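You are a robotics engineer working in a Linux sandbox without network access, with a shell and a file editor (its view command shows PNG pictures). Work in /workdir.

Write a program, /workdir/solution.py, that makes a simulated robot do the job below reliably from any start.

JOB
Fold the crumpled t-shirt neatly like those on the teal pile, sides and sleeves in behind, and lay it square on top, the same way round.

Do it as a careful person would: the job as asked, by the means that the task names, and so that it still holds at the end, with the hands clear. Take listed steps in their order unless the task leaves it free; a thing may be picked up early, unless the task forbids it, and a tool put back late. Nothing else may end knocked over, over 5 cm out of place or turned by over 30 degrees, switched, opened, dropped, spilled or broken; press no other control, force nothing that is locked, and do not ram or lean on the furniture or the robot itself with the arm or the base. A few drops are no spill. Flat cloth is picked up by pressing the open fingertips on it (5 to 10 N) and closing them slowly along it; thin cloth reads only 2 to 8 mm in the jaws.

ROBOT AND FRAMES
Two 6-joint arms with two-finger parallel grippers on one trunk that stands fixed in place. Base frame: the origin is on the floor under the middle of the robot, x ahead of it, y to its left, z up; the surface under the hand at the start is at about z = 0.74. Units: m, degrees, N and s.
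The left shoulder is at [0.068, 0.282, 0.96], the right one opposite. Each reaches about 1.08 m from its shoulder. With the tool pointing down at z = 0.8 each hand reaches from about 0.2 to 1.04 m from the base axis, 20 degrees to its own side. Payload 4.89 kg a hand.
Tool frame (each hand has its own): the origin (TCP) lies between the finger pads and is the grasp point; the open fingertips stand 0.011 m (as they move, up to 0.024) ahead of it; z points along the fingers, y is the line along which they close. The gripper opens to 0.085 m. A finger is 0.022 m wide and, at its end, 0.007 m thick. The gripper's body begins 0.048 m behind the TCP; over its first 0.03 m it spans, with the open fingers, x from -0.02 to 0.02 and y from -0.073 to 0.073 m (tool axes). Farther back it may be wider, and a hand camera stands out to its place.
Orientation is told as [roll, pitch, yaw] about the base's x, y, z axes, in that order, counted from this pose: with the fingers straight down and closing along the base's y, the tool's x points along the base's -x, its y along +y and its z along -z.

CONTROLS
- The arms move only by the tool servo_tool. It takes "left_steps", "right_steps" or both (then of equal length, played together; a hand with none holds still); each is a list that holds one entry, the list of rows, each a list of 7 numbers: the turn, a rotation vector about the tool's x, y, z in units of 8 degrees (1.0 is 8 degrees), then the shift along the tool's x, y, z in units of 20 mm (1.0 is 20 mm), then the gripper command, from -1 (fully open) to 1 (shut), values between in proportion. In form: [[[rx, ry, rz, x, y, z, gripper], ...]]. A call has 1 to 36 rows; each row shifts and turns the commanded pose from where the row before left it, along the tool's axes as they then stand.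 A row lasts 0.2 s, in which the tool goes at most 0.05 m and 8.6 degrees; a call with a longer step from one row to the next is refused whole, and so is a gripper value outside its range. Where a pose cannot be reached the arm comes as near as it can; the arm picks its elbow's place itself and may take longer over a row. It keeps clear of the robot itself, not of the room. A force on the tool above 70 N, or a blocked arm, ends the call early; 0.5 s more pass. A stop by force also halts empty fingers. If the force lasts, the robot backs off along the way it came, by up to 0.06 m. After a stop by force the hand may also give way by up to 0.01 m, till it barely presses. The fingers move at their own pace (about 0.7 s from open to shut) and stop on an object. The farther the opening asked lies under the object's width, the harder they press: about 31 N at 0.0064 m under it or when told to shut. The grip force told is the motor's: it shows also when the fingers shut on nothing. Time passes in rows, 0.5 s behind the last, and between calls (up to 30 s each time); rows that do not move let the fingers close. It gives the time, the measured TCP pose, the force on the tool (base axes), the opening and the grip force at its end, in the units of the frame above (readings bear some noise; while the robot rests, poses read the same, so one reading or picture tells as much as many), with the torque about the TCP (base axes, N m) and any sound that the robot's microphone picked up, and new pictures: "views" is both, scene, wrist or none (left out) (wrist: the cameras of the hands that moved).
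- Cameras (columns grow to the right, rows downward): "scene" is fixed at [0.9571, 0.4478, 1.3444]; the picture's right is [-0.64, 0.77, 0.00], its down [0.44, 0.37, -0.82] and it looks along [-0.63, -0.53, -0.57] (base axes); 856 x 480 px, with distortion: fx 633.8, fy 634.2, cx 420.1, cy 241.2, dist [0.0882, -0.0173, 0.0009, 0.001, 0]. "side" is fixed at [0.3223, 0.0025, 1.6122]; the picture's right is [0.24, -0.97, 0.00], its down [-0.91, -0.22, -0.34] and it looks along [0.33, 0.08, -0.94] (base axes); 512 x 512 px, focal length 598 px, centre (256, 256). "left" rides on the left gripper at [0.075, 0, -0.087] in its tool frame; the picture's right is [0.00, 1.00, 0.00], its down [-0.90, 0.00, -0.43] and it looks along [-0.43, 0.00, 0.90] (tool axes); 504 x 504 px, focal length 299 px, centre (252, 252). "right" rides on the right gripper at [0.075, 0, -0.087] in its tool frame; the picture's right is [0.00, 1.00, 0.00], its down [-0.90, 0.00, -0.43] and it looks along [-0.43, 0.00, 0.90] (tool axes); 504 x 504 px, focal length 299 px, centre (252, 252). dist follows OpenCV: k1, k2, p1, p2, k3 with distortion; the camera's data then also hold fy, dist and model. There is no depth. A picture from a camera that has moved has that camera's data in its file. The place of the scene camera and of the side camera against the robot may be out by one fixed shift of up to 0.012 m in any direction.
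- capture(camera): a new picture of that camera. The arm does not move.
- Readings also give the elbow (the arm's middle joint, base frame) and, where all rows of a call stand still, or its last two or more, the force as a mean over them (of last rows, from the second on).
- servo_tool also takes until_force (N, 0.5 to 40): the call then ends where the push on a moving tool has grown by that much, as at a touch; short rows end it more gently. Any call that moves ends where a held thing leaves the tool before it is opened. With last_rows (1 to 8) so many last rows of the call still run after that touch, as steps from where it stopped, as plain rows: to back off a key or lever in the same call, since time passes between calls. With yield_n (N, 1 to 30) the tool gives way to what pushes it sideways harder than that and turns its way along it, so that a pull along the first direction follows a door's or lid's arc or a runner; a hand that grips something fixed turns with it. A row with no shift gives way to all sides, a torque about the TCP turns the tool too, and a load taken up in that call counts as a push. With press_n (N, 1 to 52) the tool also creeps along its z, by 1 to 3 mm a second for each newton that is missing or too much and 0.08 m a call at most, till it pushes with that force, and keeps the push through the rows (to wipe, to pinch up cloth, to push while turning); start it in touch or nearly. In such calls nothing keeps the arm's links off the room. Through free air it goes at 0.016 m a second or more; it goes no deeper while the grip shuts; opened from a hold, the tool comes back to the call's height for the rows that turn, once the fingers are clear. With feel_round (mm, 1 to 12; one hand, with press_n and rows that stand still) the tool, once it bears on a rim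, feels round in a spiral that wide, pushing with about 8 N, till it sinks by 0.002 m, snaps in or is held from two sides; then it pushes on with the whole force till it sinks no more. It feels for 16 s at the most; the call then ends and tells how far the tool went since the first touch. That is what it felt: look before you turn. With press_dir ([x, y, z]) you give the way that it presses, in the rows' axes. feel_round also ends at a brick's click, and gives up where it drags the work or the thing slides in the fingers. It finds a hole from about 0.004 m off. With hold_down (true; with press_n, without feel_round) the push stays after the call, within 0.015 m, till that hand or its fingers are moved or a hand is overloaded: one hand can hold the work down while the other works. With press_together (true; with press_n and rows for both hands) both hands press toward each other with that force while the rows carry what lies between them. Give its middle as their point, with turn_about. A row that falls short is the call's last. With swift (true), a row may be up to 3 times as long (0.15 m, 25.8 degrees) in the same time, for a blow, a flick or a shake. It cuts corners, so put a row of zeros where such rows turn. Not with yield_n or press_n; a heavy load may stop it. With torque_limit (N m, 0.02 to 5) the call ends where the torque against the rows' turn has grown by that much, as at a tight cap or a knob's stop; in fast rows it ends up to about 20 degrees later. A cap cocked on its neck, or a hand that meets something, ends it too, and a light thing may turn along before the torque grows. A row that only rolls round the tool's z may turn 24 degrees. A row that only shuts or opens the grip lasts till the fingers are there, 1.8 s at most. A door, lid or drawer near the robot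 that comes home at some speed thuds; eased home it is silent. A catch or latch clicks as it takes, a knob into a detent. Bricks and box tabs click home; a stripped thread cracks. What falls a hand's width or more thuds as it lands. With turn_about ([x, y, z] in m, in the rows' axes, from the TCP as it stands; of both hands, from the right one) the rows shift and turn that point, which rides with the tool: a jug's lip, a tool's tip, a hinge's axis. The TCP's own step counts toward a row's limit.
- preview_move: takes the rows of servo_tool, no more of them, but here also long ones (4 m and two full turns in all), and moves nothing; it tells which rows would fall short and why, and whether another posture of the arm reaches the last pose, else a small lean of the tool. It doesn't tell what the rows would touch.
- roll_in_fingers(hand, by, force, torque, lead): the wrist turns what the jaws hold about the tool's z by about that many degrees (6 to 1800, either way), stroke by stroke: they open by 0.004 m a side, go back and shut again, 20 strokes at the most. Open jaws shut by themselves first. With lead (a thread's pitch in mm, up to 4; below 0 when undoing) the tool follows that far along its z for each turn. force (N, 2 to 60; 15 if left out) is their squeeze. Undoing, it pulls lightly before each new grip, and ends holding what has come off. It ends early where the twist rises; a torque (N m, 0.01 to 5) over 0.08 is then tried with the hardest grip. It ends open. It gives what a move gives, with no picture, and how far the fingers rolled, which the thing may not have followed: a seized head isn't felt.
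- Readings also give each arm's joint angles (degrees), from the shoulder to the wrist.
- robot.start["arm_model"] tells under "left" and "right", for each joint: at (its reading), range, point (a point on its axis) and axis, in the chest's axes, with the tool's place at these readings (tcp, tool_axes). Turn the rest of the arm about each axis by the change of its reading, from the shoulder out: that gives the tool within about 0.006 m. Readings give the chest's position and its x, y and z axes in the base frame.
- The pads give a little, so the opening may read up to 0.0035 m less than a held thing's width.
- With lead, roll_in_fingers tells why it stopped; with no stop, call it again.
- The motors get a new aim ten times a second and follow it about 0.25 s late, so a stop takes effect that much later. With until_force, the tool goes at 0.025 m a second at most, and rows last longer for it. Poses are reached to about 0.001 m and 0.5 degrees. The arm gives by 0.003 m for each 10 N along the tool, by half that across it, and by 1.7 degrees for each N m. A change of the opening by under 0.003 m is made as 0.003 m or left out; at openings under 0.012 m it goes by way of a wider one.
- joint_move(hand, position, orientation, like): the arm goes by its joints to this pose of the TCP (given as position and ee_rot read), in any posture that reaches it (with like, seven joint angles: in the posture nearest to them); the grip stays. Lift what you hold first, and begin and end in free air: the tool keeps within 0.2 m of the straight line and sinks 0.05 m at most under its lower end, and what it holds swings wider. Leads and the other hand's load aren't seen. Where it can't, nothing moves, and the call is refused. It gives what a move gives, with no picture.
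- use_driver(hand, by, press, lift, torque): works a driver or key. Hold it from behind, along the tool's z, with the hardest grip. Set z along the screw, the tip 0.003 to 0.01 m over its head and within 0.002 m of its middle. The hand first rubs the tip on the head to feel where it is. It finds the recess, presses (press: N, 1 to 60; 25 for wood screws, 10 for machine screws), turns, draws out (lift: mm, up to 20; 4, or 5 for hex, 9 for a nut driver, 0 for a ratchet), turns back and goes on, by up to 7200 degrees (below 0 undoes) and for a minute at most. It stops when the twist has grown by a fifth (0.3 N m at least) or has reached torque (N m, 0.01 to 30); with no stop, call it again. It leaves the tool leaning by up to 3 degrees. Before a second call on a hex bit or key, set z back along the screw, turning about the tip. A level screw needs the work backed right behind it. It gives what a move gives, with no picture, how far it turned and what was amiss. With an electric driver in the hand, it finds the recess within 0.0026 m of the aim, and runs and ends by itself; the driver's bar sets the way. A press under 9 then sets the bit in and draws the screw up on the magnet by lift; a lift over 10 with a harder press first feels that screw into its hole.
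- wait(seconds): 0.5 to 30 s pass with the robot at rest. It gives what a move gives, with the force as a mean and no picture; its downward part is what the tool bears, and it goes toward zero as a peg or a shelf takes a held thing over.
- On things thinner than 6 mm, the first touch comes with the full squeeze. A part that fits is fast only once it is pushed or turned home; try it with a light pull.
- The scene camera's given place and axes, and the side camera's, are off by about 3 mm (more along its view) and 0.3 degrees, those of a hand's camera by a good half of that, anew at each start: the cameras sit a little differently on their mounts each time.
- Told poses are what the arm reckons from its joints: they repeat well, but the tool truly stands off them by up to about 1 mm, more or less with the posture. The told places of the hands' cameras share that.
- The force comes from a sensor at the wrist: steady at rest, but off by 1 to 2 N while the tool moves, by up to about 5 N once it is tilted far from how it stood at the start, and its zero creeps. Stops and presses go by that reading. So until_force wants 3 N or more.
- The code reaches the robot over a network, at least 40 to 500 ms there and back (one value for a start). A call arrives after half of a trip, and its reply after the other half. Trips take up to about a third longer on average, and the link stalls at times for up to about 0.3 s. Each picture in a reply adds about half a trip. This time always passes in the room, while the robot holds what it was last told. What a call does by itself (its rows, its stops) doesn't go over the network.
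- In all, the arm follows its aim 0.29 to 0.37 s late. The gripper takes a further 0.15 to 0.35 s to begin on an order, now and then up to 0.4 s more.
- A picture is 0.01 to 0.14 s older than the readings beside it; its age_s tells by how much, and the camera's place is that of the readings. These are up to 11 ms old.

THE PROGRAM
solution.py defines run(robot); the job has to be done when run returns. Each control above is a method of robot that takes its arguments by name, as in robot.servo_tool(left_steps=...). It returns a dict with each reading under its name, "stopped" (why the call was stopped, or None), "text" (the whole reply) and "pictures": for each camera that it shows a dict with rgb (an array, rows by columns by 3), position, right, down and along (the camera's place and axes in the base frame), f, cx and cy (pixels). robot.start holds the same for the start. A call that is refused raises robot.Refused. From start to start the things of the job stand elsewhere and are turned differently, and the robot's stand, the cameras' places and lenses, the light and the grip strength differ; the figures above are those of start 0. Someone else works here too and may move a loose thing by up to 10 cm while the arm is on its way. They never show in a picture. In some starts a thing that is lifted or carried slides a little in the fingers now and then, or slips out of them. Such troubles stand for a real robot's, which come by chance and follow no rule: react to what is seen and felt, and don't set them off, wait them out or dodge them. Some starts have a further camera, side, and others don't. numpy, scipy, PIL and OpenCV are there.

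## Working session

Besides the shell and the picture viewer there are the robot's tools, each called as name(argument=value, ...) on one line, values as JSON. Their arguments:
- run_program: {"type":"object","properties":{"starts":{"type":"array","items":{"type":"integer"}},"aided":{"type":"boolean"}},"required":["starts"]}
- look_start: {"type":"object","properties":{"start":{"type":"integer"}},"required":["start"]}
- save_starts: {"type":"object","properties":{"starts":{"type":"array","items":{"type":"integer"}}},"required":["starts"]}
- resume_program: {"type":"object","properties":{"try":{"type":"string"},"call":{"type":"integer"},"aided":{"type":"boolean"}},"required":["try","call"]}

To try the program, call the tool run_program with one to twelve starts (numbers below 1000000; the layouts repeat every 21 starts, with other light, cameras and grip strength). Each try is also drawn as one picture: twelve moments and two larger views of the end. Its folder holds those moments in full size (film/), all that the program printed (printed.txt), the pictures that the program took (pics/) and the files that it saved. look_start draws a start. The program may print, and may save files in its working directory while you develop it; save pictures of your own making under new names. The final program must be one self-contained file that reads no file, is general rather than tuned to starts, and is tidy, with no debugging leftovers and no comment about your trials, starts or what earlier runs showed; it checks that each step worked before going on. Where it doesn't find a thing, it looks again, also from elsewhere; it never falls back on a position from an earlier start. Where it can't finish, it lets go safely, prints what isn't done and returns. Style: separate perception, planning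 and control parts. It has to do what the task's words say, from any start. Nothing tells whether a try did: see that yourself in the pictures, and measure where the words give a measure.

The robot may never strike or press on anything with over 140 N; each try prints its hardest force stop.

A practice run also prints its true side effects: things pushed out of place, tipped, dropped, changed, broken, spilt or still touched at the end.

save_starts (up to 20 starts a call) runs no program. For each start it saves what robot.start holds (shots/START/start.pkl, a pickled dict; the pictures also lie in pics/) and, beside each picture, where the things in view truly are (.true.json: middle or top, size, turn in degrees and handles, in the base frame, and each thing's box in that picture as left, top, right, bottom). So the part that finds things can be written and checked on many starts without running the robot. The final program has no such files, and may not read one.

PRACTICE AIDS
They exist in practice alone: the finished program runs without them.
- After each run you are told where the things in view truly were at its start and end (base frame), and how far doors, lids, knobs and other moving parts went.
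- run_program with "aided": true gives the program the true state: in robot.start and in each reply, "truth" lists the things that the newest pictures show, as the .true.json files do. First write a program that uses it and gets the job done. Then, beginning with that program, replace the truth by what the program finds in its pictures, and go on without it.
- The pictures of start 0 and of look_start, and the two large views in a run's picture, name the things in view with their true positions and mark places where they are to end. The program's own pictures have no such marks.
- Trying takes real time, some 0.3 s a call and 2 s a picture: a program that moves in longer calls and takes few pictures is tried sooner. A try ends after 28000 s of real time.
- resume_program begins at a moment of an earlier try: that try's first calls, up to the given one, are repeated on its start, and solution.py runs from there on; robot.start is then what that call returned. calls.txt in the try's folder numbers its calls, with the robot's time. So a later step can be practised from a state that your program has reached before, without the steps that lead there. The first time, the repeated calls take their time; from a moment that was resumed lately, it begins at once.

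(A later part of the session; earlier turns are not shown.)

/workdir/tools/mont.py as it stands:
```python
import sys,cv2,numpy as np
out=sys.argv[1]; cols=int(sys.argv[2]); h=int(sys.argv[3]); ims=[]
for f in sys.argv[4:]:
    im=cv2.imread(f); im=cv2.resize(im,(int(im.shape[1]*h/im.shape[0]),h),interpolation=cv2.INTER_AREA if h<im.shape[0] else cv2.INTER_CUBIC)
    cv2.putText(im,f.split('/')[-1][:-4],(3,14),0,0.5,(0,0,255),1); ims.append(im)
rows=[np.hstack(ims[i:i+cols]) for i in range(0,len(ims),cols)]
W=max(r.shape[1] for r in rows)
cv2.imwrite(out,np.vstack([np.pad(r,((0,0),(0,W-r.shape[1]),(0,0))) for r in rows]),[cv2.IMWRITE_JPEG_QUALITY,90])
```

run_program(starts=[0,2,6,7,8,11])

```text
start 0: the program ran to its end; ended at 120 s after 32 calls; force stops 0; side effects: shirt is still touched; picture: runs/014_start0/film.png
truly, at the start (base frame, m): teal t-shirt middle [0.633, 0.031, 0.766], its own corners (two of the hem, then the upper outer ends) [[0.579, 0.006, 0.746], [0.603, 0.054, 0.742], [0.644, -0.002, 0.741], [0.627, 0.177, 0.747]], the middle of its top edge [0.672, 0.071, 0.742], 20% lying open; folded teal t-shirt middle [0.587, -0.219, 0.771], turned -82.0 degrees; folded teal t-shirt middle [0.599, -0.207, 0.75], turned -84.0 degrees
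truly, at the end (base frame, m): teal t-shirt middle [0.681, 0.201, 0.849], its own corners (two of the hem, then the upper outer ends) [[0.435, 0.27, 0.742], [0.426, 0.16, 0.896], [0.796, 0.163, 0.837], [0.755, 0.342, 0.742]], the middle of its top edge [0.884, 0.181, 0.872], 34% lying open
0, 0, 90] F1 g3.6 | r [0.514, 0.049, 1.305] [0, 1, 0] F1 g85.2 
[18] shake_out/release t=67.5 real=576 l [0.724, 0.411, 0.885] [0, 0, 90] F1 g34.8 | r [0.514, 0.05, 1.304] [0, 1, 0] F1 g85.2 
SHIRT area 0.13 whole True mark None hem ([0.395, 0.141], 3.7) corners [[0.406, -0.03], [0.384, 0.312]] pile ([0.584, -0.215], 8.5)
[19] spread/grasp t=71.0 real=582 l [0.398, 0.293, 0.868] [0, 0, 4] F1 g39.6 | r [0.418, -0.01, 0.869] [0, 0, 4] F1 g39.6 
[20] spread/grasp/pinch t=73.2 real=589 l [0.398, 0.293, 0.768] [0, 0, 3] F1 g39.6 | r [0.417, -0.009, 0.768] [0, 0, 4] F1 g39.6 
[21] spread/grasp/pinch/press t=77.0 real=631 l [0.398, 0.292, 0.766] [0, 0, 4] F6 g3.6 | r [0.418, -0.008, 0.766] [0, 0, 4] F7 g3.2 
[22] spread t=81.6 real=669 l [0.622, 0.298, 1.263] [0, 0, 0] F1 g3.2 | r [0.623, 0.037, 1.261] [3, -4, 0] F1 g3.2 
[23] spread/stretch t=85.0 real=693 l [0.622, 0.297, 1.262] [0, 0, 0] F3 g3.6 | r [0.624, -0.012, 1.261] [3, -4, 0] F3 g3.2 stopped in row 10 (right hand): the force on the tool changed by as much as was asked; the
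[24] spread t=93.3 real=764 l [0.397, 0.319, 0.781] [0, 0, 0] F1 g3.6 | r [0.397, 0.02, 0.782] [0, 0, 0] F1 g3.2 
[25] spread t=94.5 real=776 l [0.398, 0.319, 0.768] [0, 0, 0] F1 g3.6 | r [0.397, 0.021, 0.769] [0, 0, 0] F1 g3.2 
[26] spread/unpinch/press t=97.7 real=805 l [0.397, 0.319, 0.765] [0, 0, 0] F1 g44.4 | r [0.397, 0.022, 0.764] [0, 0, 0] F3 g44.4 
[27] spread/unpinch t=99.1 real=816 l [0.397, 0.319, 0.844] [0, 0, 0] F1 g44.4 | r [0.397, 0.022, 0.844] [0, 0, 0] F1 g44.4 
[28] look t=102.7 real=822 l [0.634, 0.172, 1.306] [0, 5, 0] F1 g85.2 | r [0.659, -0.215, 1.174] [0, 10, 0] F1 g85.2 
SHIRT area 0.162 whole True mark ([0.746, 0.164], 0.0) hem ([0.391, 0.168], -0.3) corners [[0.39, 0.002], [0.392, 0.334]] pile ([0.586, -0.217], 8.5)
[29] tuck_right/grasp t=107.0 real=829 l [0.796, 0.064, 0.867] [0, 0, 0] F1 g40.4 | r [0.405, 0.068, 0.869] [0, 0, 0] F1 g40.4 
[30] tuck_right/grasp/pinch t=109.1 real=835 l [0.795, 0.064, 0.768] [0, 0, 0] F1 g40.4 | r [0.406, 0.066, 0.768] [0, 0, 0] F1 g40.4 
[31] tuck_right/grasp/pinch/press t=117.1 real=911 l [0.796, 0.063, 0.766] [0, 0, 0] F6 g3.6 | r [0.407, 0.067, 0.767] [0, 0, 0] F6 g4.0 
[32] tuck_right t=119.8 real=939 l [0.834, 0.18, 0.995] [0, 0, 0] F1 g3.6 | r [0.443, 0.17, 0.973] [0, 0, 0] F1 g4.0  right hand out of reach, approached as far as the arm can: row 7 (row 7: the arm would meet the other arm; short by 0.026 m and 0.0 degrees)
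FAILED StepFailed('the left hand fell short')

start 2: the program crashed; ended at 188 s after 56 calls; force stops 0; side effects: none; picture: runs/014_start2/film.png
truly, at the start (base frame, m): teal t-shirt middle [0.518, 0.02, 0.766], its own corners (two of the hem, then the upper outer ends) [[0.463, -0.004, 0.746], [0.489, 0.044, 0.742], [0.528, -0.013, 0.741], [0.515, 0.166, 0.747]], the middle of its top edge [0.557, 0.059, 0.742], 21% lying open; folded teal t-shirt middle [0.505, -0.364, 0.771], turned -70.0 degrees; folded teal t-shirt middle [0.514, -0.353, 0.75], turned -72.0 degrees
truly, at the end (base frame, m): teal t-shirt middle [0.71, 0.052, 0.748], its own corners (two of the hem, then the upper outer ends) [[0.517, 0.077, 0.742], [0.627, -0.079, 0.747], [0.655, -0.146, 0.741], [0.781, 0.337, 0.743]], the middle of its top edge [0.634, 0.136, 0.742], 50% lying open
69, -0.164, 0.885] [0, 0, 90] F1 g34.8 
[43] shake_out/look t=147.2 real=1081 l [0.769, 0.34, 0.794] [0, 0, 90] F2 g4.8 | r [0.517, 0.05, 1.305] [0, -2, 0] F1 g84.8 
[44] shake_out/grasp_corner/grasp t=151.2 real=1112 l [0.769, 0.34, 0.794] [0, 0, 90] F2 g4.8 | r [0.642, -0.041, 0.868] [0, 0, 8] F1 g40.4 
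[45] shake_out/grasp_corner/grasp/pinch t=152.8 real=1124 l [0.769, 0.341, 0.794] [0, 0, 90] F2 g4.8 | r [0.64, -0.04, 0.769] [0, 0, 8] F3 g40.4 
[46] shake_out/grasp_corner/grasp/pinch/press t=156.5 real=1163 l [0.769, 0.34, 0.794] [0, 0, 90] F2 g4.8 | r [0.641, -0.04, 0.769] [0, 0, 8] F6 g4.4 
[47] shake_out/hang_between_corners t=161.3 real=1210 l [0.428, 0.297, 1.244] [0, 0, 90] F2 g5.2 | r [0.43, -0.097, 1.243] [0, 0, 90] F1 g4.0 
[48] shake_out/hang_between_corners/stretch t=163.9 real=1231 l [0.428, 0.297, 1.244] [0, 0, 90] F3 g5.2 | r [0.43, -0.134, 1.243] [0, 0, 90] F2 g4.0 stopped in row 10 (right hand): the force on the tool changed by as much as was asked; the
[49] shake_out/hang_between_corners t=170.0 real=1282 l [0.769, 0.309, 0.794] [0, 0, 90] F2 g5.2 | r [0.769, -0.108, 0.795] [0, 0, 90] F0 g4.0 
[50] shake_out/release t=172.9 real=1302 l [0.769, 0.31, 0.794] [0, 0, 90] F1 g5.2 | r [0.768, -0.108, 0.885] [0, 0, 90] F0 g35.2 
[51] shake_out/look t=177.1 real=1334 l [0.769, 0.31, 0.794] [0, 0, 90] F1 g5.2 | r [0.517, 0.048, 1.305] [0, -2, 0] F1 g85.2 
[52] shake_out/grasp_corner/grasp t=180.9 real=1361 l [0.769, 0.31, 0.794] [0, 0, 90] F1 g5.2 | r [0.543, 0.081, 0.868] [0, 0, -16] F1 g40.0 
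FAILED the shirt has moved
[53] let_go t=182.1 real=1370 l [0.769, 0.31, 0.794] [0, 0, 90] F1 g5.2 | r [0.543, 0.081, 0.868] [0, 0, -16] F1 g40.0 
[54] let_go t=185.0 real=1383 l [0.769, 0.31, 0.975] [0, 0, 90] F2 g40.0 | r [0.543, 0.081, 0.868] [0, 0, -16] F1 g40.0 
[55] let_go t=186.0 real=1384 l [0.769, 0.31, 0.975] [0, 0, 90] F2 g40.0 | r [0.543, 0.081, 0.868] [0, 0, -16] F1 g40.0 
[56] let_go t=188.3 real=1386 l [0.769, 0.309, 0.975] [0, 0, 90] F1 g40.0 | r [0.543, 0.08, 0.975] [0, 0, -16] F1 g40.0 
Traceback (most recent call last):
  File "solution.py", line 859, in run
    tell(job,s); hem=s.hem(0) or across(*s.near_corners(0))
             ^
UnboundLocalError: cannot access local variable 's' where it is not associated with a value

start 6: the program ran to its end; ended at 238 s after 71 calls; force stops 0; side effects: shirt pile was pushed out of place; picture: runs/014_start6/film.png
truly, at the start (base frame, m): teal t-shirt middle [0.777, 0.442, 0.766], its own corners (two of the hem, then the upper outer ends) [[0.726, 0.412, 0.746], [0.746, 0.462, 0.742], [0.791, 0.41, 0.741], [0.758, 0.587, 0.747]], the middle of its top edge [0.813, 0.485, 0.742], 20% lying open; folded teal t-shirt middle [0.799, 0.083, 0.771], turned -72.0 degrees
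truly, at the end (base frame, m): teal t-shirt middle [0.685, 0.425, 0.747], its own corners (two of the hem, then the upper outer ends) [[0.484, 0.575, 0.742], [0.502, 0.274, 0.745], [0.745, 0.261, 0.741], [0.753, 0.592, 0.741]], the middle of its top edge [0.875, 0.419, 0.742], 75% lying open; folded teal t-shirt middle [0.837, 0.041, 0.75], turned -97.0 degrees; folded teal t-shirt middle [0.83, 0.037, 0.771], turned -96.0 degrees
5, 1.243] [0, 0, 90] F4 g4.4 | r [0.492, 0.114, 1.24] [-6, -8, 90] F3 g4.0 stopped in row 20 (right hand): the force on the tool changed by as much as was asked; the
[57] shake_out/hang_between_corners t=191.8 real=1483 l [0.834, 0.662, 0.795] [0, 0, 90] F2 g4.4 | r [0.828, 0.153, 0.794] [-12, -9, 91] F2 g4.0 
[58] shake_out/release t=194.3 real=1502 l [0.834, 0.662, 0.795] [0, 0, 90] F1 g4.4 | r [0.828, 0.154, 0.884] [-12, -9, 91] F1 g34.8 
[59] shake_out/look t=198.5 real=1532 l [0.834, 0.662, 0.795] [0, 0, 90] F2 g4.4 | r [0.542, 0.05, 1.304] [0, -6, 0] F1 g85.2 
[60] shake_out/look t=200.2 real=1544 l [0.834, 0.662, 0.795] [0, 0, 90] F1 g4.4 | r [0.482, 0.05, 1.365] [0, -11, 0] F1 g85.2 
[61] shake_out/release t=203.2 real=1558 l [0.834, 0.662, 0.884] [0, 0, 90] F1 g35.2 | r [0.483, 0.05, 1.365] [0, -11, 0] F1 g85.2 
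SHIRT area 0.12 whole False mark None hem ([0.541, 0.431], -5.9) corners [[0.524, 0.266], [0.556, 0.594]] pile ([0.83, 0.035], -7.0)
[62] spread/grasp t=207.3 real=1563 l [0.569, 0.574, 0.87] [0, 0, -6] F1 g40.4 | r [0.538, 0.286, 0.868] [0, 0, -6] F1 g40.4 
[63] spread/grasp/pinch t=208.9 real=1567 l [0.569, 0.576, 0.768] [0, 0, -6] F2 g40.4 | r [0.539, 0.284, 0.769] [0, 0, -6] F0 g40.4 
[64] spread/grasp/pinch/press t=212.5 real=1591 l [0.569, 0.574, 0.766] [0, 0, -6] F7 g3.6 | r [0.539, 0.286, 0.767] [1, 0, -6] F8 g4.0 
[65] spread t=216.8 real=1625 l [0.735, 0.547, 1.261] [0, 0, 0] F1 g3.6 | r [0.722, 0.285, 1.251] [40, -32, -11] F3 g4.0 
[66] spread/stretch t=219.6 real=1641 l [0.735, 0.546, 1.261] [0, 0, 0] F3 g3.6 | r [0.721, 0.241, 1.25] [40, -32, -12] F5 g4.0 stopped in row 10 (right hand): the force on the tool changed by as much as was asked; the
[67] spread t=227.1 real=1689 l [0.507, 0.562, 0.768] [0, 0, 0] F3 g3.6 | r [0.509, 0.279, 0.768] [0, 0, 0] F2 g3.6 
[68] spread/unpinch/press t=230.0 real=1708 l [0.507, 0.561, 0.765] [0, 0, 0] F2 g43.6 | r [0.509, 0.278, 0.764] [0, 0, 0] F2 g44.0 
[69] spread/unpinch t=231.1 real=1712 l [0.507, 0.562, 0.843] [0, 0, 0] F2 g43.6 | r [0.508, 0.278, 0.843] [0, 0, 0] F1 g43.6 
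[70] look t=234.4 real=1716 l [0.692, 0.422, 1.305] [0, 5, 0] F1 g84.8 | r [0.718, 0.037, 1.176] [0, -9, 0] F1 g85.2 
SHIRT area 0.133 whole True mark ([0.77, 0.424], -3.0) hem None corners [[0.492, 0.274], [0.492, 0.57]] pile ([0.83, 0.035], -7.0)
[71] tuck_right/grasp t=238.1 real=1721 l [0.812, 0.321, 0.868] [0, 0, -3] F1 g40.4 | r [0.511, 0.321, 0.868] [0, 0, 0] F1 g39.6 
FAILED StepFailed('the shirt has moved')

start 7: the program ran to its end; ended at 189 s after 53 calls; force stops 0; side effects: none; picture: runs/014_start7/film.png
truly, at the start (base frame, m): teal t-shirt middle [0.694, -0.043, 0.766], its own corners (two of the hem, then the upper outer ends) [[0.634, -0.042, 0.746], [0.677, -0.01, 0.742], [0.69, -0.077, 0.741], [0.751, 0.092, 0.747]], the middle of its top edge [0.746, -0.024, 0.742], 21% lying open; folded teal t-shirt middle [0.72, -0.367, 0.771], turned -73.0 degrees; folded teal t-shirt middle [0.73, -0.354, 0.75], turned -75.0 degrees
truly, at the end (base frame, m): teal t-shirt middle [0.705, 0.101, 0.747], its own corners (two of the hem, then the upper outer ends) [[0.52, 0.276, 0.742], [0.485, -0.037, 0.743], [0.786, -0.159, 0.753], [0.778, 0.361, 0.747]], the middle of its top edge [0.703, 0.099, 0.746], 66% lying open; folded teal t-shirt middle [0.72, -0.367, 0.771], turned -73.0 degrees; folded teal t-shirt middle [0.73, -0.354, 0.75], turned -75.0 degrees
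[0.542, 0.111, 0.766] [0, -1, 53] F5 g2.4 
[39] shake_out/hang_between_corners t=133.3 real=1002 l [0.441, 0.299, 1.244] [0, 0, 90] F1 g4.4 | r [0.443, -0.128, 1.243] [0, 0, 90] F2 g2.4 
[40] shake_out/hang_between_corners/stretch t=139.0 real=1045 l [0.441, 0.298, 1.244] [0, 0, 90] F3 g4.4 | r [0.443, -0.245, 1.243] [0, 0, 90] F2 g2.4 stopped in row 26 (right hand): the force on the tool changed by as much as was asked; the
[41] shake_out/hang_between_corners t=144.9 real=1097 l [0.782, 0.325, 0.794] [0, 0, 90] F1 g4.4 | r [0.782, -0.207, 0.794] [0, 0, 90] F1 g2.4 
[42] shake_out/release t=147.7 real=1122 l [0.782, 0.325, 0.794] [0, 0, 90] F0 g4.4 | r [0.782, -0.207, 0.884] [0, 0, 90] F1 g35.2 
[43] shake_out/look t=151.8 real=1155 l [0.782, 0.325, 0.794] [0, 0, 90] F1 g4.4 | r [0.529, 0.051, 1.304] [0, -2, 0] F1 g85.2 
[44] shake_out/grasp_corner/grasp t=155.4 real=1184 l [0.782, 0.325, 0.795] [0, 0, 90] F0 g4.4 | r [0.552, -0.045, 0.868] [0, 0, 38] F0 g40.0 
[45] shake_out/grasp_corner/grasp/pinch t=156.9 real=1195 l [0.782, 0.325, 0.795] [0, 0, 90] F1 g4.4 | r [0.553, -0.044, 0.768] [0, 0, 38] F1 g40.0 
[46] shake_out/grasp_corner/grasp/pinch/press t=159.8 real=1224 l [0.782, 0.325, 0.795] [0, 0, 90] F0 g4.4 | r [0.553, -0.044, 0.766] [0, 0, 38] F6 g4.4 
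[47] shake_out/hang_between_corners t=164.6 real=1272 l [0.443, 0.298, 1.244] [0, 0, 90] F0 g4.4 | r [0.442, -0.128, 1.243] [0, 0, 90] F2 g4.0 
[48] shake_out/hang_between_corners/stretch t=168.6 real=1303 l [0.443, 0.297, 1.244] [0, 0, 90] F2 g4.4 | r [0.442, -0.204, 1.243] [0, 0, 90] F2 g4.0 stopped in row 18 (right hand): the force on the tool changed by as much as was asked; the
[49] shake_out/hang_between_corners t=174.6 real=1361 l [0.782, 0.325, 0.794] [0, 0, 90] F2 g4.4 | r [0.783, -0.162, 0.795] [0, 0, 90] F1 g4.0 
[50] shake_out/release t=177.5 real=1384 l [0.782, 0.325, 0.794] [0, 0, 90] F0 g4.4 | r [0.782, -0.162, 0.885] [0, 0, 90] F1 g35.2 
[51] shake_out/look t=181.6 real=1414 l [0.782, 0.325, 0.794] [0, 0, 90] F1 g4.4 | r [0.532, 0.049, 1.306] [0, -2, 0] F0 g85.2 
[52] shake_out/release t=184.4 real=1428 l [0.782, 0.326, 0.884] [0, 0, 90] F0 g35.2 | r [0.532, 0.049, 1.306] [0, -2, 0] F1 g85.2 
SHIRT area 0.114 whole True mark None hem ([0.5, 0.121], -7.8) corners [[0.478, -0.04], [0.52, 0.28]] pile ([0.72, -0.364], 17.0)
[53] spread/grasp t=188.6 real=1434 l [0.532, 0.261, 0.868] [0, 0, -8] F0 g40.4 | r [0.494, -0.022, 0.868] [0, 0, -8] F0 g40.4 
FAILED StepFailed('the shirt has moved')

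start 8: the program ran to its end; ended at 107 s after 28 calls; force stops 0; side effects: none; picture: runs/014_start8/film.png
truly, at the start (base frame, m): teal t-shirt middle [0.869, 0.24, 0.766], its own corners (two of the hem, then the upper outer ends) [[0.827, 0.196, 0.746], [0.833, 0.25, 0.742], [0.891, 0.213, 0.741], [0.808, 0.373, 0.747]], the middle of its top edge [0.89, 0.291, 0.742], 20% lying open; folded teal t-shirt middle [0.867, -0.072, 0.771], turned -97.0 degrees
truly, at the end (base frame, m): teal t-shirt middle [0.778, 0.327, 0.748], its own corners (two of the hem, then the upper outer ends) [[0.586, 0.483, 0.742], [0.59, 0.179, 0.745], [0.824, 0.158, 0.741], [0.859, 0.493, 0.741]], the middle of its top edge [0.964, 0.323, 0.742], 72% lying open; folded teal t-shirt middle [0.867, -0.072, 0.771], turned -97.0 degrees; folded teal t-shirt middle [0.876, -0.075, 0.75], turned -100.0 degrees
, 0.545, 1.244] [0, 0, 90] F1 g3.9 | r [0.588, 0.113, 1.242] [-7, -7, 90] F1 g4.8 
[14] shake_out/hang_between_corners/stretch t=53.7 real=534 l [0.59, 0.544, 1.244] [0, 0, 90] F3 g3.9 | r [0.59, 0.036, 1.242] [-7, -7, 90] F2 g4.8 stopped in row 17 (right hand): the force on the tool changed by as much as was asked; the
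[15] shake_out/hang_between_corners t=59.7 real=618 l [0.93, 0.569, 0.794] [0, 0, 90] F1 g3.9 | r [0.922, 0.071, 0.793] [-22, -12, 92] F2 g4.8 
[16] shake_out/release t=62.4 real=642 l [0.93, 0.569, 0.794] [0, 0, 90] F0 g3.9 | r [0.921, 0.071, 0.883] [-22, -12, 92] F1 g34.7 
[17] shake_out/look t=66.6 real=669 l [0.93, 0.57, 0.794] [0, 0, 90] F1 g3.9 | r [0.575, 0.051, 1.304] [0, -10, 0] F1 g85.1 
[18] shake_out/release t=70.0 real=683 l [0.929, 0.57, 0.884] [0, 0, 90] F1 g34.7 | r [0.575, 0.052, 1.303] [0, -10, 0] F0 g85.1 
SHIRT area 0.128 whole True mark None hem ([0.611, 0.291], 5.7) corners [[0.628, 0.122], [0.594, 0.46]] pile ([0.864, -0.069], -8.0)
[19] spread/grasp t=73.5 real=689 l [0.609, 0.441, 0.867] [0, 0, 6] F1 g40.0 | r [0.639, 0.143, 0.868] [0, 0, 6] F1 g40.5 
[20] spread/grasp/pinch t=75.3 real=695 l [0.609, 0.442, 0.768] [0, 0, 6] F1 g40.0 | r [0.64, 0.143, 0.768] [0, 0, 6] F1 g40.5 
[21] spread/grasp/pinch/press t=79.8 real=741 l [0.609, 0.441, 0.766] [0, 0, 6] F8 g3.7 | r [0.639, 0.144, 0.767] [0, 0, 6] F6 g4.4 
[22] spread t=84.1 real=789 l [0.824, 0.457, 1.26] [1, -15, 0] F1 g3.7 | r [0.814, 0.19, 1.251] [36, -37, -12] F2 g3.9 
[23] spread/stretch t=87.0 real=818 l [0.824, 0.456, 1.26] [1, -15, 0] F3 g3.7 | r [0.815, 0.145, 1.251] [36, -37, -12] F4 g4.4 stopped in row 10 (right hand): the force on the tool changed by as much as was asked; the
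[24] spread t=94.5 real=884 l [0.603, 0.477, 0.769] [0, 0, 0] F1 g3.7 | r [0.604, 0.188, 0.769] [0, 0, 0] F2 g3.9 
[25] spread/unpinch/press t=97.6 real=908 l [0.604, 0.477, 0.764] [0, 0, 0] F3 g44.9 | r [0.604, 0.188, 0.765] [0, 0, 0] F1 g43.9 
[26] spread/unpinch t=98.8 real=916 l [0.604, 0.476, 0.844] [0, 0, 0] F1 g44.4 | r [0.604, 0.188, 0.844] [0, 0, 0] F0 g43.9 
[27] look t=102.3 real=921 l [0.716, 0.33, 1.304] [0, 0, 0] F0 g85.1 | r [0.773, -0.068, 1.174] [0, -7, 0] F0 g85.1 
SHIRT area 0.128 whole True mark ([0.87, 0.318], -2.5) hem None corners [[0.594, 0.174], [0.59, 0.484]] pile ([0.864, -0.069], -7.5)
[28] tuck_right/grasp t=106.3 real=927 l [0.917, 0.217, 0.868] [0, 0, -2] F0 g40.0 | r [0.608, 0.227, 0.869] [0, 0, 1] F1 g40.0 
FAILED StepFailed('the shirt has moved')

start 11: the program ran to its end; ended at 119 s after 31 calls; force stops 0; side effects: shirt is still touched; picture: runs/014_start11/film.png
truly, at the start (base frame, m): teal t-shirt middle [0.415, 0.069, 0.766], its own corners (two of the hem, then the upper outer ends) [[0.363, 0.038, 0.746], [0.383, 0.088, 0.742], [0.429, 0.037, 0.741], [0.393, 0.213, 0.747]], the middle of its top edge [0.449, 0.112, 0.742], 20% lying open; folded teal t-shirt middle [0.517, -0.323, 0.771], turned -74.0 degrees; folded teal t-shirt middle [0.527, -0.31, 0.75], turned -77.0 degrees
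truly, at the end (base frame, m): teal t-shirt middle [0.695, 0.191, 0.91], its own corners (two of the hem, then the upper outer ends) [[0.454, 0.19, 0.753], [0.441, 0.175, 0.961], [0.816, 0.172, 0.908], [0.768, 0.257, 0.741]], the middle of its top edge [0.902, 0.194, 0.947], 15% lying open
0.16, 0.884] [0, 0, 90] F0 g35.6 
[16] shake_out/look t=62.4 real=547 l [0.724, 0.341, 0.795] [0, 0, 90] F0 g4.1 | r [0.515, 0.051, 1.306] [0, 1, 0] F0 g85.3 
[17] shake_out/release t=65.6 real=567 l [0.723, 0.341, 0.884] [0, 0, 90] F0 g34.9 | r [0.516, 0.051, 1.305] [0, 2, 0] F0 g85.3 
SHIRT area 0.128 whole True mark None hem ([0.4, 0.074], 4.2) corners [[0.412, -0.088], [0.388, 0.236]] pile ([0.516, -0.322], 15.5)
[18] spread/grasp t=69.0 real=574 l [0.404, 0.216, 0.869] [0, 0, 4] F0 g40.0 | r [0.424, -0.067, 0.868] [0, 0, 4] F1 g39.6 
[19] spread/grasp/pinch t=70.6 real=580 l [0.402, 0.218, 0.768] [0, 0, 4] F1 g40.0 | r [0.423, -0.067, 0.768] [0, 0, 4] F1 g39.6 
[20] spread/grasp/pinch/press t=83.2 real=689 l [0.402, 0.217, 0.766] [0, 0, 4] F6 g4.3 | r [0.423, -0.066, 0.767] [0, 0, 4] F5 g4.1 
[21] spread t=87.4 real=727 l [0.62, 0.222, 1.262] [0, 0, 0] F1 g4.1 | r [0.627, -0.023, 1.26] [0, 0, 0] F1 g4.1 
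[22] spread/stretch t=90.0 real=745 l [0.621, 0.221, 1.262] [0, 0, 0] F2 g4.1 | r [0.628, -0.067, 1.26] [0, 0, 0] F2 g4.1 
[23] spread t=97.9 real=814 l [0.395, 0.242, 0.782] [0, 0, 0] F1 g4.1 | r [0.397, -0.041, 0.781] [0, 0, 0] F1 g3.6 
[24] spread t=98.9 real=824 l [0.397, 0.24, 0.767] [0, 0, 0] F1 g4.1 | r [0.397, -0.04, 0.768] [0, 0, 0] F2 g3.6 
[25] spread/unpinch/press t=101.8 real=846 l [0.397, 0.24, 0.765] [0, 0, 0] F1 g44.0 | r [0.397, -0.039, 0.765] [0, 0, 0] F1 g43.5 
[26] spread/unpinch t=103.0 real=855 l [0.396, 0.24, 0.845] [0, 0, 0] F1 g44.0 | r [0.397, -0.04, 0.845] [0, 0, 0] F0 g43.5 
[27] look t=106.6 real=863 l [0.61, 0.098, 1.304] [0, 3, 0] F0 g85.3 | r [0.59, -0.322, 1.175] [0, 10, 0] F0 g85.3 
SHIRT area 0.16 whole True mark ([0.744, 0.086], -1.0) hem None corners [[0.384, -0.052], [0.39, 0.258]] pile ([0.516, -0.322], 15.0)
[28] tuck_right/grasp t=110.4 real=868 l [0.792, -0.016, 0.868] [0, 0, -1] F0 g40.5 | r [0.404, 0.002, 0.867] [0, 0, -1] F1 g40.5 
[29] tuck_right/grasp/pinch t=112.0 real=873 l [0.793, -0.016, 0.768] [0, 0, -1] F1 g40.5 | r [0.404, 0.002, 0.768] [0, 0, -1] F1 g40.5 
[30] tuck_right/grasp/pinch/press t=115.4 real=903 l [0.793, -0.016, 0.766] [0, 0, -1] F6 g3.6 | r [0.404, 0.002, 0.767] [0, 0, -1] F5 g3.6 
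[31] tuck_right t=118.6 real=931 l [0.848, 0.196, 1.069] [0, -2, 0] F0 g3.6 | r [0.457, 0.179, 1.039] [0, 0, 0] F1 g3.6  right hand out of reach, approached as far as the arm can: row 9 (row 9: the arm would meet the other arm; short by 0.037 m and 0.0 degrees)
FAILED StepFailed('the left hand fell short')
```

```bash
cd /workdir; cat tools/last.sh; for s in 0 2; do echo == $s; cut -c1-230 runs/014_start$s/printed.txt; ls runs/014_start$s/pics | grep png | tr '\n' ' '; done
```

```text
#!/bin/bash
# last.sh cols height [run] : montage of the pictures the newest run took
R=${3:-$(ls -d runs/* | tail -1)}
F=$(ls $R/pics/*.png); first=$(basename $(echo "$F" | head -1) | cut -c1-3)
python3 tools/mont.py view/a.jpg $1 $2 $(echo "$F" | grep -v "/${first}_" | grep -E "${4:-.}")
== 0
[1] survey t=2.9 real=3 l [0.672, 0.36, 1.304] [0, 5, 0] F1 g85.2 | r [0.672, -0.26, 1.304] [0, 5, 0] F1 g85.2 
ROOM 0.3740000000000002 1.138000000000001 0.6260000000000012 ([0.584, -0.217], 8.5)
[2] look t=6.8 real=7 l [0.579, 0.032, 1.306] [0, 0, 0] F1 g85.2 | r [0.658, -0.248, 1.175] [0, 10, 0] F1 g85.2 
SHIRT area 0.033 whole True mark None hem None corners [[0.54, -0.044], [0.56, 0.122]] pile ([0.584, -0.217], 8.5)
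[3] shake_out/trail/grasp_corner/grasp t=11.8 real=11 l [0.616, 0.148, 0.868] [0, 0, 97] F1 g39.6 | r [0.658, -0.248, 1.175] [0, 10, 0] F1 g85.2 
[4] shake_out/trail/grasp_corner/grasp/pinch t=13.6 real=17 l [0.615, 0.148, 0.768] [0, 0, 97] F1 g40.0 | r [0.658, -0.248, 1.175] [0, 10, 0] F1 g85.2 
[5] shake_out/trail/grasp_corner/grasp/pinch/press t=16.8 real=48 l [0.616, 0.147, 0.767] [0, 0, 97] F6 g3.6 | r [0.658, -0.248, 1.175] [0, 10, 0] F1 g85.2 
[6] shake_out/trail t=25.2 real=127 l [0.843, 0.386, 0.853] [0, 0, 40] F1 g3.6 | r [0.658, -0.248, 1.175] [0, 10, 0] F1 g85.2 
[7] shake_out/trail t=26.6 real=139 l [0.872, 0.413, 0.794] [0, 0, 40] F2 g3.6 | r [0.658, -0.248, 1.175] [0, 10, 0] F1 g85.2 
[8] shake_out/look t=29.7 real=172 l [0.872, 0.413, 0.794] [0, 0, 40] F1 g3.6 | r [0.512, 0.05, 1.306] [0, -2, 0] F1 g85.2 
[9] shake_out/look t=31.9 real=192 l [0.872, 0.412, 0.794] [0, 0, 40] F1 g3.6 | r [0.483, 0.05, 1.365] [0, -8, 0] F1 g85.2 
[10] shake_out/grasp_corner/grasp t=36.0 real=234 l [0.872, 0.413, 0.794] [0, 0, 40] F1 g3.6 | r [0.555, 0.071, 0.868] [0, 0, 76] F1 g40.0 
[11] shake_out/grasp_corner/grasp/pinch t=37.8 real=249 l [0.872, 0.413, 0.794] [0, 0, 40] F1 g3.6 | r [0.554, 0.07, 0.768] [0, 0, 76] F1 g40.0 
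[12] shake_out/grasp_corner/grasp/pinch/press t=41.0 real=284 l [0.872, 0.413, 0.794] [0, 0, 40] F1 g3.6 | r [0.554, 0.071, 0.767] [0, 0, 76] F6 g5.6 
[13] shake_out/hang_between_corners t=46.9 real=362 l [0.383, 0.385, 1.243] [0, 0, 90] F1 g3.6 | r [0.387, -0.044, 1.244] [0, 0, 90] F1 g5.6 
[14] shake_out/hang_between_corners/stretch t=51.1 real=406 l [0.383, 0.385, 1.243] [0, 0, 90] F2 g3.6 | r [0.388, -0.115, 1.244] [0, 0, 90] F2 g5.6 stopped in row 17 (right hand): the force on the tool changed by as much as was a
[15] shake_out/hang_between_corners t=57.3 real=487 l [0.724, 0.41, 0.795] [0, 0, 90] F1 g3.6 | r [0.723, -0.079, 0.793] [0, 0, 90] F1 g5.6 
[16] shake_out/release t=60.1 real=513 l [0.724, 0.41, 0.795] [0, 0, 90] F2 g3.6 | r [0.723, -0.079, 0.884] [0, 0, 90] F1 g35.6 
[17] shake_out/look t=63.9 real=553 l [0.724, 0.411, 0.795] [0, 0, 90] F1 g3.6 | r [0.514, 0.049, 1.305] [0, 1, 0] F1 g85.2 
[18] shake_out/release t=67.5 real=576 l [0.724, 0.411, 0.885] [0, 0, 90] F1 g34.8 | r [0.514, 0.05, 1.304] [0, 1, 0] F1 g85.2 
SHIRT area 0.13 whole True mark None hem ([0.395, 0.141], 3.7) corners [[0.406, -0.03], [0.384, 0.312]] pile ([0.584, -0.215], 8.5)
[19] spread/grasp t=71.0 real=582 l [0.398, 0.293, 0.868] [0, 0, 4] F1 g39.6 | r [0.418, -0.01, 0.869] [0, 0, 4] F1 g39.6 
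[20] spread/grasp/pinch t=73.2 real=589 l [0.398, 0.293, 0.768] [0, 0, 3] F1 g39.6 | r [0.417, -0.009, 0.768] [0, 0, 4] F1 g39.6 
[21] spread/grasp/pinch/press t=77.0 real=631 l [0.398, 0.292, 0.766] [0, 0, 4] F6 g3.6 | r [0.418, -0.008, 0.766] [0, 0, 4] F7 g3.2 
[22] spread t=81.6 real=669 l [0.622, 0.298, 1.263] [0, 0, 0] F1 g3.2 | r [0.623, 0.037, 1.261] [3, -4, 0] F1 g3.2 
[23] spread/stretch t=85.0 real=693 l [0.622, 0.297, 1.262] [0, 0, 0] F3 g3.6 | r [0.624, -0.012, 1.261] [3, -4, 0] F3 g3.2 stopped in row 10 (right hand): the force on the tool changed by as much as was asked; the
[24] spread t=93.3 real=764 l [0.397, 0.319, 0.781] [0, 0, 0] F1 g3.6 | r [0.397, 0.02, 0.782] [0, 0, 0] F1 g3.2 
[25] spread t=94.5 real=776 l [0.398, 0.319, 0.768] [0, 0, 0] F1 g3.6 | r [0.397, 0.021, 0.769] [0, 0, 0] F1 g3.2 
[26] spread/unpinch/press t=97.7 real=805 l [0.397, 0.319, 0.765] [0, 0, 0] F1 g44.4 | r [0.397, 0.022, 0.764] [0, 0, 0] F3 g44.4 
[27] spread/unpinch t=99.1 real=816 l [0.397, 0.319, 0.844] [0, 0, 0] F1 g44.4 | r [0.397, 0.022, 0.844] [0, 0, 0] F1 g44.4 
[28] look t=102.7 real=822 l [0.634, 0.172, 1.306] [0, 5, 0] F1 g85.2 | r [0.659, -0.215, 1.174] [0, 10, 0] F1 g85.2 
SHIRT area 0.162 whole True mark ([0.746, 0.164], 0.0) hem ([0.391, 0.168], -0.3) corners [[0.39, 0.002], [0.392, 0.334]] pile ([0.586, -0.217], 8.5)
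[29] tuck_right/grasp t=107.0 real=829 l [0.796, 0.064, 0.867] [0, 0, 0] F1 g40.4 | r [0.405, 0.068, 0.869] [0, 0, 0] F1 g40.4 
[30] tuck_right/grasp/pinch t=109.1 real=835 l [0.795, 0.064, 0.768] [0, 0, 0] F1 g40.4 | r [0.406, 0.066, 0.768] [0, 0, 0] F1 g40.4 
[31] tuck_right/grasp/pinch/press t=117.1 real=911 l [0.796, 0.063, 0.766] [0, 0, 0] F6 g3.6 | r [0.407, 0.067, 0.767] [0, 0, 0] F6 g4.0 
[32] tuck_right t=119.8 real=939 l [0.834, 0.18, 0.995] [0, 0, 0] F1 g3.6 | r [0.443, 0.17, 0.973] [0, 0, 0] F1 g4.0  right hand out of reach, approached as far as the arm can: row 7 (row 7: the arm would meet the other arm; short
FAILED StepFailed('the left hand fell short')
000_left.png 000_right.png 000_scene.png 000_side.png 001_left.png 001_right.png 002_left.png 002_right.png 004_left.png 011_right.png 012_right.png 014_right.png 024_right.png 027_left.png 027_right.png 041_left.png 041_right.png 042_left.png 042_right.png == 2
[1] survey t=2.9 real=3 l [0.672, 0.36, 1.305] [0, 5, 0] F0 g85.2 | r [0.672, -0.26, 1.305] [0, 5, 0] F1 g85.2 
ROOM 0.3740000000000002 1.044000000000001 0.6260000000000012 ([0.51, -0.361], 20.0)
[2] look t=6.6 real=6 l [0.525, 0.014, 1.306] [0, 5, 0] F1 g85.2 | r [0.584, -0.362, 1.174] [0, 10, 0] F1 g85.2 
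SHIRT area 0.034 whole True mark None hem None corners [[0.422, -0.054], [0.444, 0.112]] pile ([0.51, -0.363], 20.0)
[3] shake_out/trail/grasp_corner/grasp t=11.3 real=10 l [0.502, 0.138, 0.868] [0, 0, 93] F1 g40.0 | r [0.585, -0.362, 1.175] [0, 10, 0] F1 g85.2 
[4] shake_out/trail/grasp_corner/grasp/pinch t=12.9 real=15 l [0.504, 0.139, 0.768] [0, 0, 93] F1 g40.0 | r [0.585, -0.362, 1.175] [0, 10, 0] F1 g85.2 
[5] shake_out/trail/grasp_corner/grasp/pinch/press t=16.1 real=41 l [0.504, 0.139, 0.766] [0, 0, 93] F7 g3.6 | r [0.584, -0.362, 1.175] [0, 10, 0] F1 g85.2 
[6] shake_out/trail t=24.3 real=123 l [0.841, 0.394, 0.851] [0, 0, 40] F2 g3.2 | r [0.585, -0.362, 1.174] [0, 10, 0] F1 g85.2 
[7] shake_out/trail t=25.5 real=134 l [0.873, 0.419, 0.795] [0, 0, 40] F0 g3.2 | r [0.584, -0.362, 1.175] [0, 10, 0] F1 g85.2 
[8] shake_out/look t=29.0 real=173 l [0.872, 0.419, 0.795] [0, 0, 40] F1 g3.2 | r [0.51, 0.051, 1.304] [0, -2, 0] F1 g85.2 
[9] shake_out/look t=30.9 real=195 l [0.872, 0.419, 0.795] [0, 0, 40] F1 g3.2 | r [0.466, 0.05, 1.365] [0, -10, 0] F1 g85.2 
[10] shake_out/grasp_corner/grasp t=34.8 real=240 l [0.872, 0.419, 0.795] [0, 0, 40] F1 g3.2 | r [0.504, 0.165, 0.868] [0, 0, 38] F1 g40.0 
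FAILED the shirt has moved
[11] let_go t=36.0 real=252 l [0.873, 0.419, 0.795] [0, 0, 40] F2 g3.2 | r [0.504, 0.165, 0.868] [0, 0, 38] F1 g40.0 
[12] let_go t=38.6 real=265 l [0.872, 0.42, 0.975] [0, 0, 40] F2 g40.4 | r [0.504, 0.165, 0.868] [0, 0, 38] F1 g40.0 
[13] let_go t=39.7 real=266 l [0.872, 0.42, 0.975] [0, 0, 40] F2 g40.4 | r [0.504, 0.165, 0.868] [0, 0, 38] F0 g40.0 
[14] let_go t=42.0 real=268 l [0.872, 0.42, 0.975] [0, 0, 40] F2 g40.4 | r [0.505, 0.165, 0.975] [0, 0, 38] F1 g40.0 
[15] look t=46.0 real=274 l [0.664, 0.252, 1.305] [0, 3, 0] F1 g85.2 | r [0.583, -0.36, 1.174] [0, 10, 0] F2 g85.2 
SHIRT area 0.062 whole True mark None hem None corners [[0.478, 0.14], [0.45, 0.22]] pile ([0.51, -0.363], 20.0)
[16] shake_out/trail/grasp_corner/grasp t=50.0 real=280 l [0.865, 0.413, 0.867] [0, 0, 45] F1 g40.4 | r [0.583, -0.36, 1.175] [0, 10, 0] F1 g85.2 
[17] shake_out/trail/grasp_corner/grasp/pinch t=51.6 real=287 l [0.865, 0.414, 0.768] [0, 0, 46] F1 g40.4 | r [0.582, -0.36, 1.175] [0, 10, 0] F1 g85.2 
[18] shake_out/trail/grasp_corner/grasp/pinch/press t=55.2 real=328 l [0.866, 0.415, 0.765] [0, 0, 46] F7 g4.0 | r [0.582, -0.36, 1.175] [0, 10, 0] F1 g85.2 
[19] shake_out/trail t=63.5 real=424 l [0.69, 0.267, 1.029] [0, 0, 40] F1 g4.0 | r [0.583, -0.36, 1.175] [0, 10, 0] F1 g85.2 
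[20] shake_out/trail t=66.0 real=456 l [0.872, 0.42, 0.795] [0, 0, 40] F1 g4.0 | r [0.583, -0.36, 1.175] [0, 10, 0] F1 g85.2 
[21] shake_out/look t=69.4 real=494 l [0.872, 0.42, 0.795] [0, 0, 40] F1 g4.0 | r [0.51, 0.05, 1.304] [0, -2, 0] F1 g85.2 
[22] shake_out/look t=71.3 real=515 l [0.872, 0.42, 0.795] [0, 0, 40] F1 g4.0 | r [0.467, 0.05, 1.365] [0, -10, 0] F1 g85.2 
[23] shake_out/grasp_corner/grasp t=75.1 real=561 l [0.872, 0.42, 0.795] [0, 0, 40] F1 g4.0 | r [0.513, 0.16, 0.868] [0, 0, 32] F1 g40.4 
FAILED the shirt has moved
[24] let_go t=76.4 real=575 l [0.872, 0.42, 0.795] [0, 0, 40] F1 g4.0 | r [0.513, 0.16, 0.868] [0, 0, 32] F1 g40.4 
[25] let_go t=78.8 real=593 l [0.871, 0.421, 0.975] [0, 0, 40] F1 g40.0 | r [0.513, 0.16, 0.868] [0, 0, 32] F1 g40.4 
[26] let_go t=79.9 real=594 l [0.871, 0.421, 0.975] [0, 0, 40] F2 g40.0 | r [0.513, 0.16, 0.868] [0, 0, 32] F1 g40.4 
[27] let_go t=82.1 real=597 l [0.871, 0.421, 0.975] [0, 0, 40] F1 g40.0 | r [0.513, 0.16, 0.975] [0, 0, 32] F1 g40.4 
[28] look t=86.2 real=605 l [0.673, 0.247, 1.306] [0, 3, 0] F2 g85.2 | r [0.585, -0.359, 1.176] [0, 10, 0] F1 g85.2 
SHIRT area 0.068 whole True mark None hem None corners [[0.508, 0.11], [0.458, 0.222]] pile ([0.51, -0.363], 20.0)
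[29] shake_out/trail/grasp_corner/grasp t=90.2 real=611 l [0.873, 0.419, 0.868] [0, 0, 55] F1 g40.0 | r [0.585, -0.359, 1.176] [0, 10, 0] F0 g85.2 
[30] shake_out/trail/grasp_corner/grasp/pinch t=91.8 real=616 l [0.874, 0.42, 0.768] [0, 0, 55] F1 g40.0 | r [0.585, -0.359, 1.176] [0, 10, 0] F1 g85.2 
[31] shake_out/trail/grasp_corner/grasp/pinch/press t=99.5 real=670 l [0.875, 0.42, 0.765] [0, 0, 55] F6 g5.2 | r [0.584, -0.359, 1.176] [0, 10, 0] F1 g85.2 
[32] shake_out/trail t=107.7 real=745 l [0.691, 0.268, 1.029] [0, 0, 40] F1 g4.8 | r [0.585, -0.359, 1.176] [0, 10, 0] F1 g85.2 
[33] shake_out/trail t=110.3 real=773 l [0.872, 0.42, 0.794] [0, 0, 40] F2 g4.8 | r [0.585, -0.358, 1.176] [0, 10, 0] F1 g85.2 
[34] shake_out/look t=113.7 real=809 l [0.872, 0.419, 0.795] [0, 0, 40] F1 g4.8 | r [0.509, 0.049, 1.306] [0, -2, 0] F1 g85.2 
[35] shake_out/look t=115.6 real=828 l [0.872, 0.42, 0.795] [0, 0, 40] F1 g4.8 | r [0.481, 0.049, 1.365] [0, -10, 0] F1 g85.2 
[36] shake_out/grasp_corner/grasp t=119.4 real=864 l [0.872, 0.42, 0.795] [0, 0, 40] F1 g4.8 | r [0.56, 0.078, 0.867] [0, 0, 68] F1 g40.0 
[37] shake_out/grasp_corner/grasp/pinch t=121.0 real=878 l [0.872, 0.42, 0.795] [0, 0, 40] F1 g4.8 | r [0.562, 0.08, 0.769] [0, 0, 68] F2 g40.0 
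[38] shake_out/grasp_corner/grasp/pinch/press t=125.3 real=916 l [0.872, 0.42, 0.795] [0, 0, 40] F1 g4.8 | r [0.561, 0.08, 0.768] [0, 0, 68] F5 g3.6 
[39] shake_out/hang_between_corners t=130.3 real=964 l [0.429, 0.315, 1.245] [0, 0, 90] F1 g4.8 | r [0.43, -0.114, 1.244] [0, 0, 90] F1 g3.6 
[40] shake_out/hang_between_corners/stretch t=135.0 real=991 l [0.429, 0.313, 1.245] [0, 0, 90] F4 g4.8 | r [0.43, -0.202, 1.244] [0, 0, 90] F2 g3.6 stopped in row 20 (right hand): the force on the tool changed by as much as was a
[41] shake_out/hang_between_corners t=141.1 real=1034 l [0.768, 0.34, 0.794] [0, 0, 90] F3 g4.8 | r [0.769, -0.164, 0.795] [0, 0, 90] F2 g3.6 
[42] shake_out/release t=143.8 real=1054 l [0.768, 0.341, 0.794] [0, 0, 90] F2 g4.8 | r [0.769, -0.164, 0.885] [0, 0, 90] F1 g34.8 
[43] shake_out/look t=147.2 real=1081 l [0.769, 0.34, 0.794] [0, 0, 90] F2 g4.8 | r [0.517, 0.05, 1.305] [0, -2, 0] F1 g84.8 
[44] shake_out/grasp_corner/grasp t=151.2 real=1112 l [0.769, 0.34, 0.794] [0, 0, 90] F2 g4.8 | r [0.642, -0.041, 0.868] [0, 0, 8] F1 g40.4 
[45] shake_out/grasp_corner/grasp/pinch t=152.8 real=1124 l [0.769, 0.341, 0.794] [0, 0, 90] F2 g4.8 | r [0.64, -0.04, 0.769] [0, 0, 8] F3 g40.4 
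[46] shake_out/grasp_corner/grasp/pinch/press t=156.5 real=1163 l [0.769, 0.34, 0.794] [0, 0, 90] F2 g4.8 | r [0.641, -0.04, 0.769] [0, 0, 8] F6 g4.4 
[47] shake_out/hang_between_corners t=161.3 real=1210 l [0.428, 0.297, 1.244] [0, 0, 90] F2 g5.2 | r [0.43, -0.097, 1.243] [0, 0, 90] F1 g4.0 
[48] shake_out/hang_between_corners/stretch t=163.9 real=1231 l [0.428, 0.297, 1.244] [0, 0, 90] F3 g5.2 | r [0.43, -0.134, 1.243] [0, 0, 90] F2 g4.0 stopped in row 10 (right hand): the force on the tool changed by as much as was 
[49] shake_out/hang_between_corners t=170.0 real=1282 l [0.769, 0.309, 0.794] [0, 0, 90] F2 g5.2 | r [0.769, -0.108, 0.795] [0, 0, 90] F0 g4.0 
[50] shake_out/release t=172.9 real=1302 l [0.769, 0.31, 0.794] [0, 0, 90] F1 g5.2 | r [0.768, -0.108, 0.885] [0, 0, 90] F0 g35.2 
[51] shake_out/look t=177.1 real=1334 l [0.769, 0.31, 0.794] [0, 0, 90] F1 g5.2 | r [0.517, 0.048, 1.305] [0, -2, 0] F1 g85.2 
[52] shake_out/grasp_corner/grasp t=180.9 real=1361 l [0.769, 0.31, 0.794] [0, 0, 90] F1 g5.2 | r [0.543, 0.081, 0.868] [0, 0, -16] F1 g40.0 
FAILED the shirt has moved
[53] let_go t=182.1 real=1370 l [0.769, 0.31, 0.794] [0, 0, 90] F1 g5.2 | r [0.543, 0.081, 0.868] [0, 0, -16] F1 g40.0 
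[54] let_go t=185.0 real=1383 l [0.769, 0.31, 0.975] [0, 0, 90] F2 g40.0 | r [0.543, 0.081, 0.868] [0, 0, -16] F1 g40.0 
[55] let_go t=186.0 real=1384 l [0.769, 0.31, 0.975] [0, 0, 90] F2 g40.0 | r [0.543, 0.081, 0.868] [0, 0, -16] F1 g40.0 
[56] let_go t=188.3 real=1386 l [0.769, 0.309, 0.975] [0, 0, 90] F1 g40.0 | r [0.543, 0.08, 0.975] [0, 0, -16] F1 g40.0 
Traceback (most recent call last):
  File "solution.py", line 859, in run
    tell(job,s); hem=s.hem(0) or across(*s.near_corners(0))
             ^
UnboundLocalError: cannot access local variable 's' where it is not associated with a value
000_left.png 000_right.png 000_scene.png 000_side.png 001_left.png 001_right.png 002_left.png 002_right.png 004_left.png 011_right.png 012_right.png 014_right.png 021_left.png 021_right.png 022_left.png 030_right.png 032_right.png 033_right.png 040_left.png 040_right.png 041_left.png 049_right.png 051_right.png 052_right.png 062_right.png 063_right.png 073_right.png 074_right.png 
```

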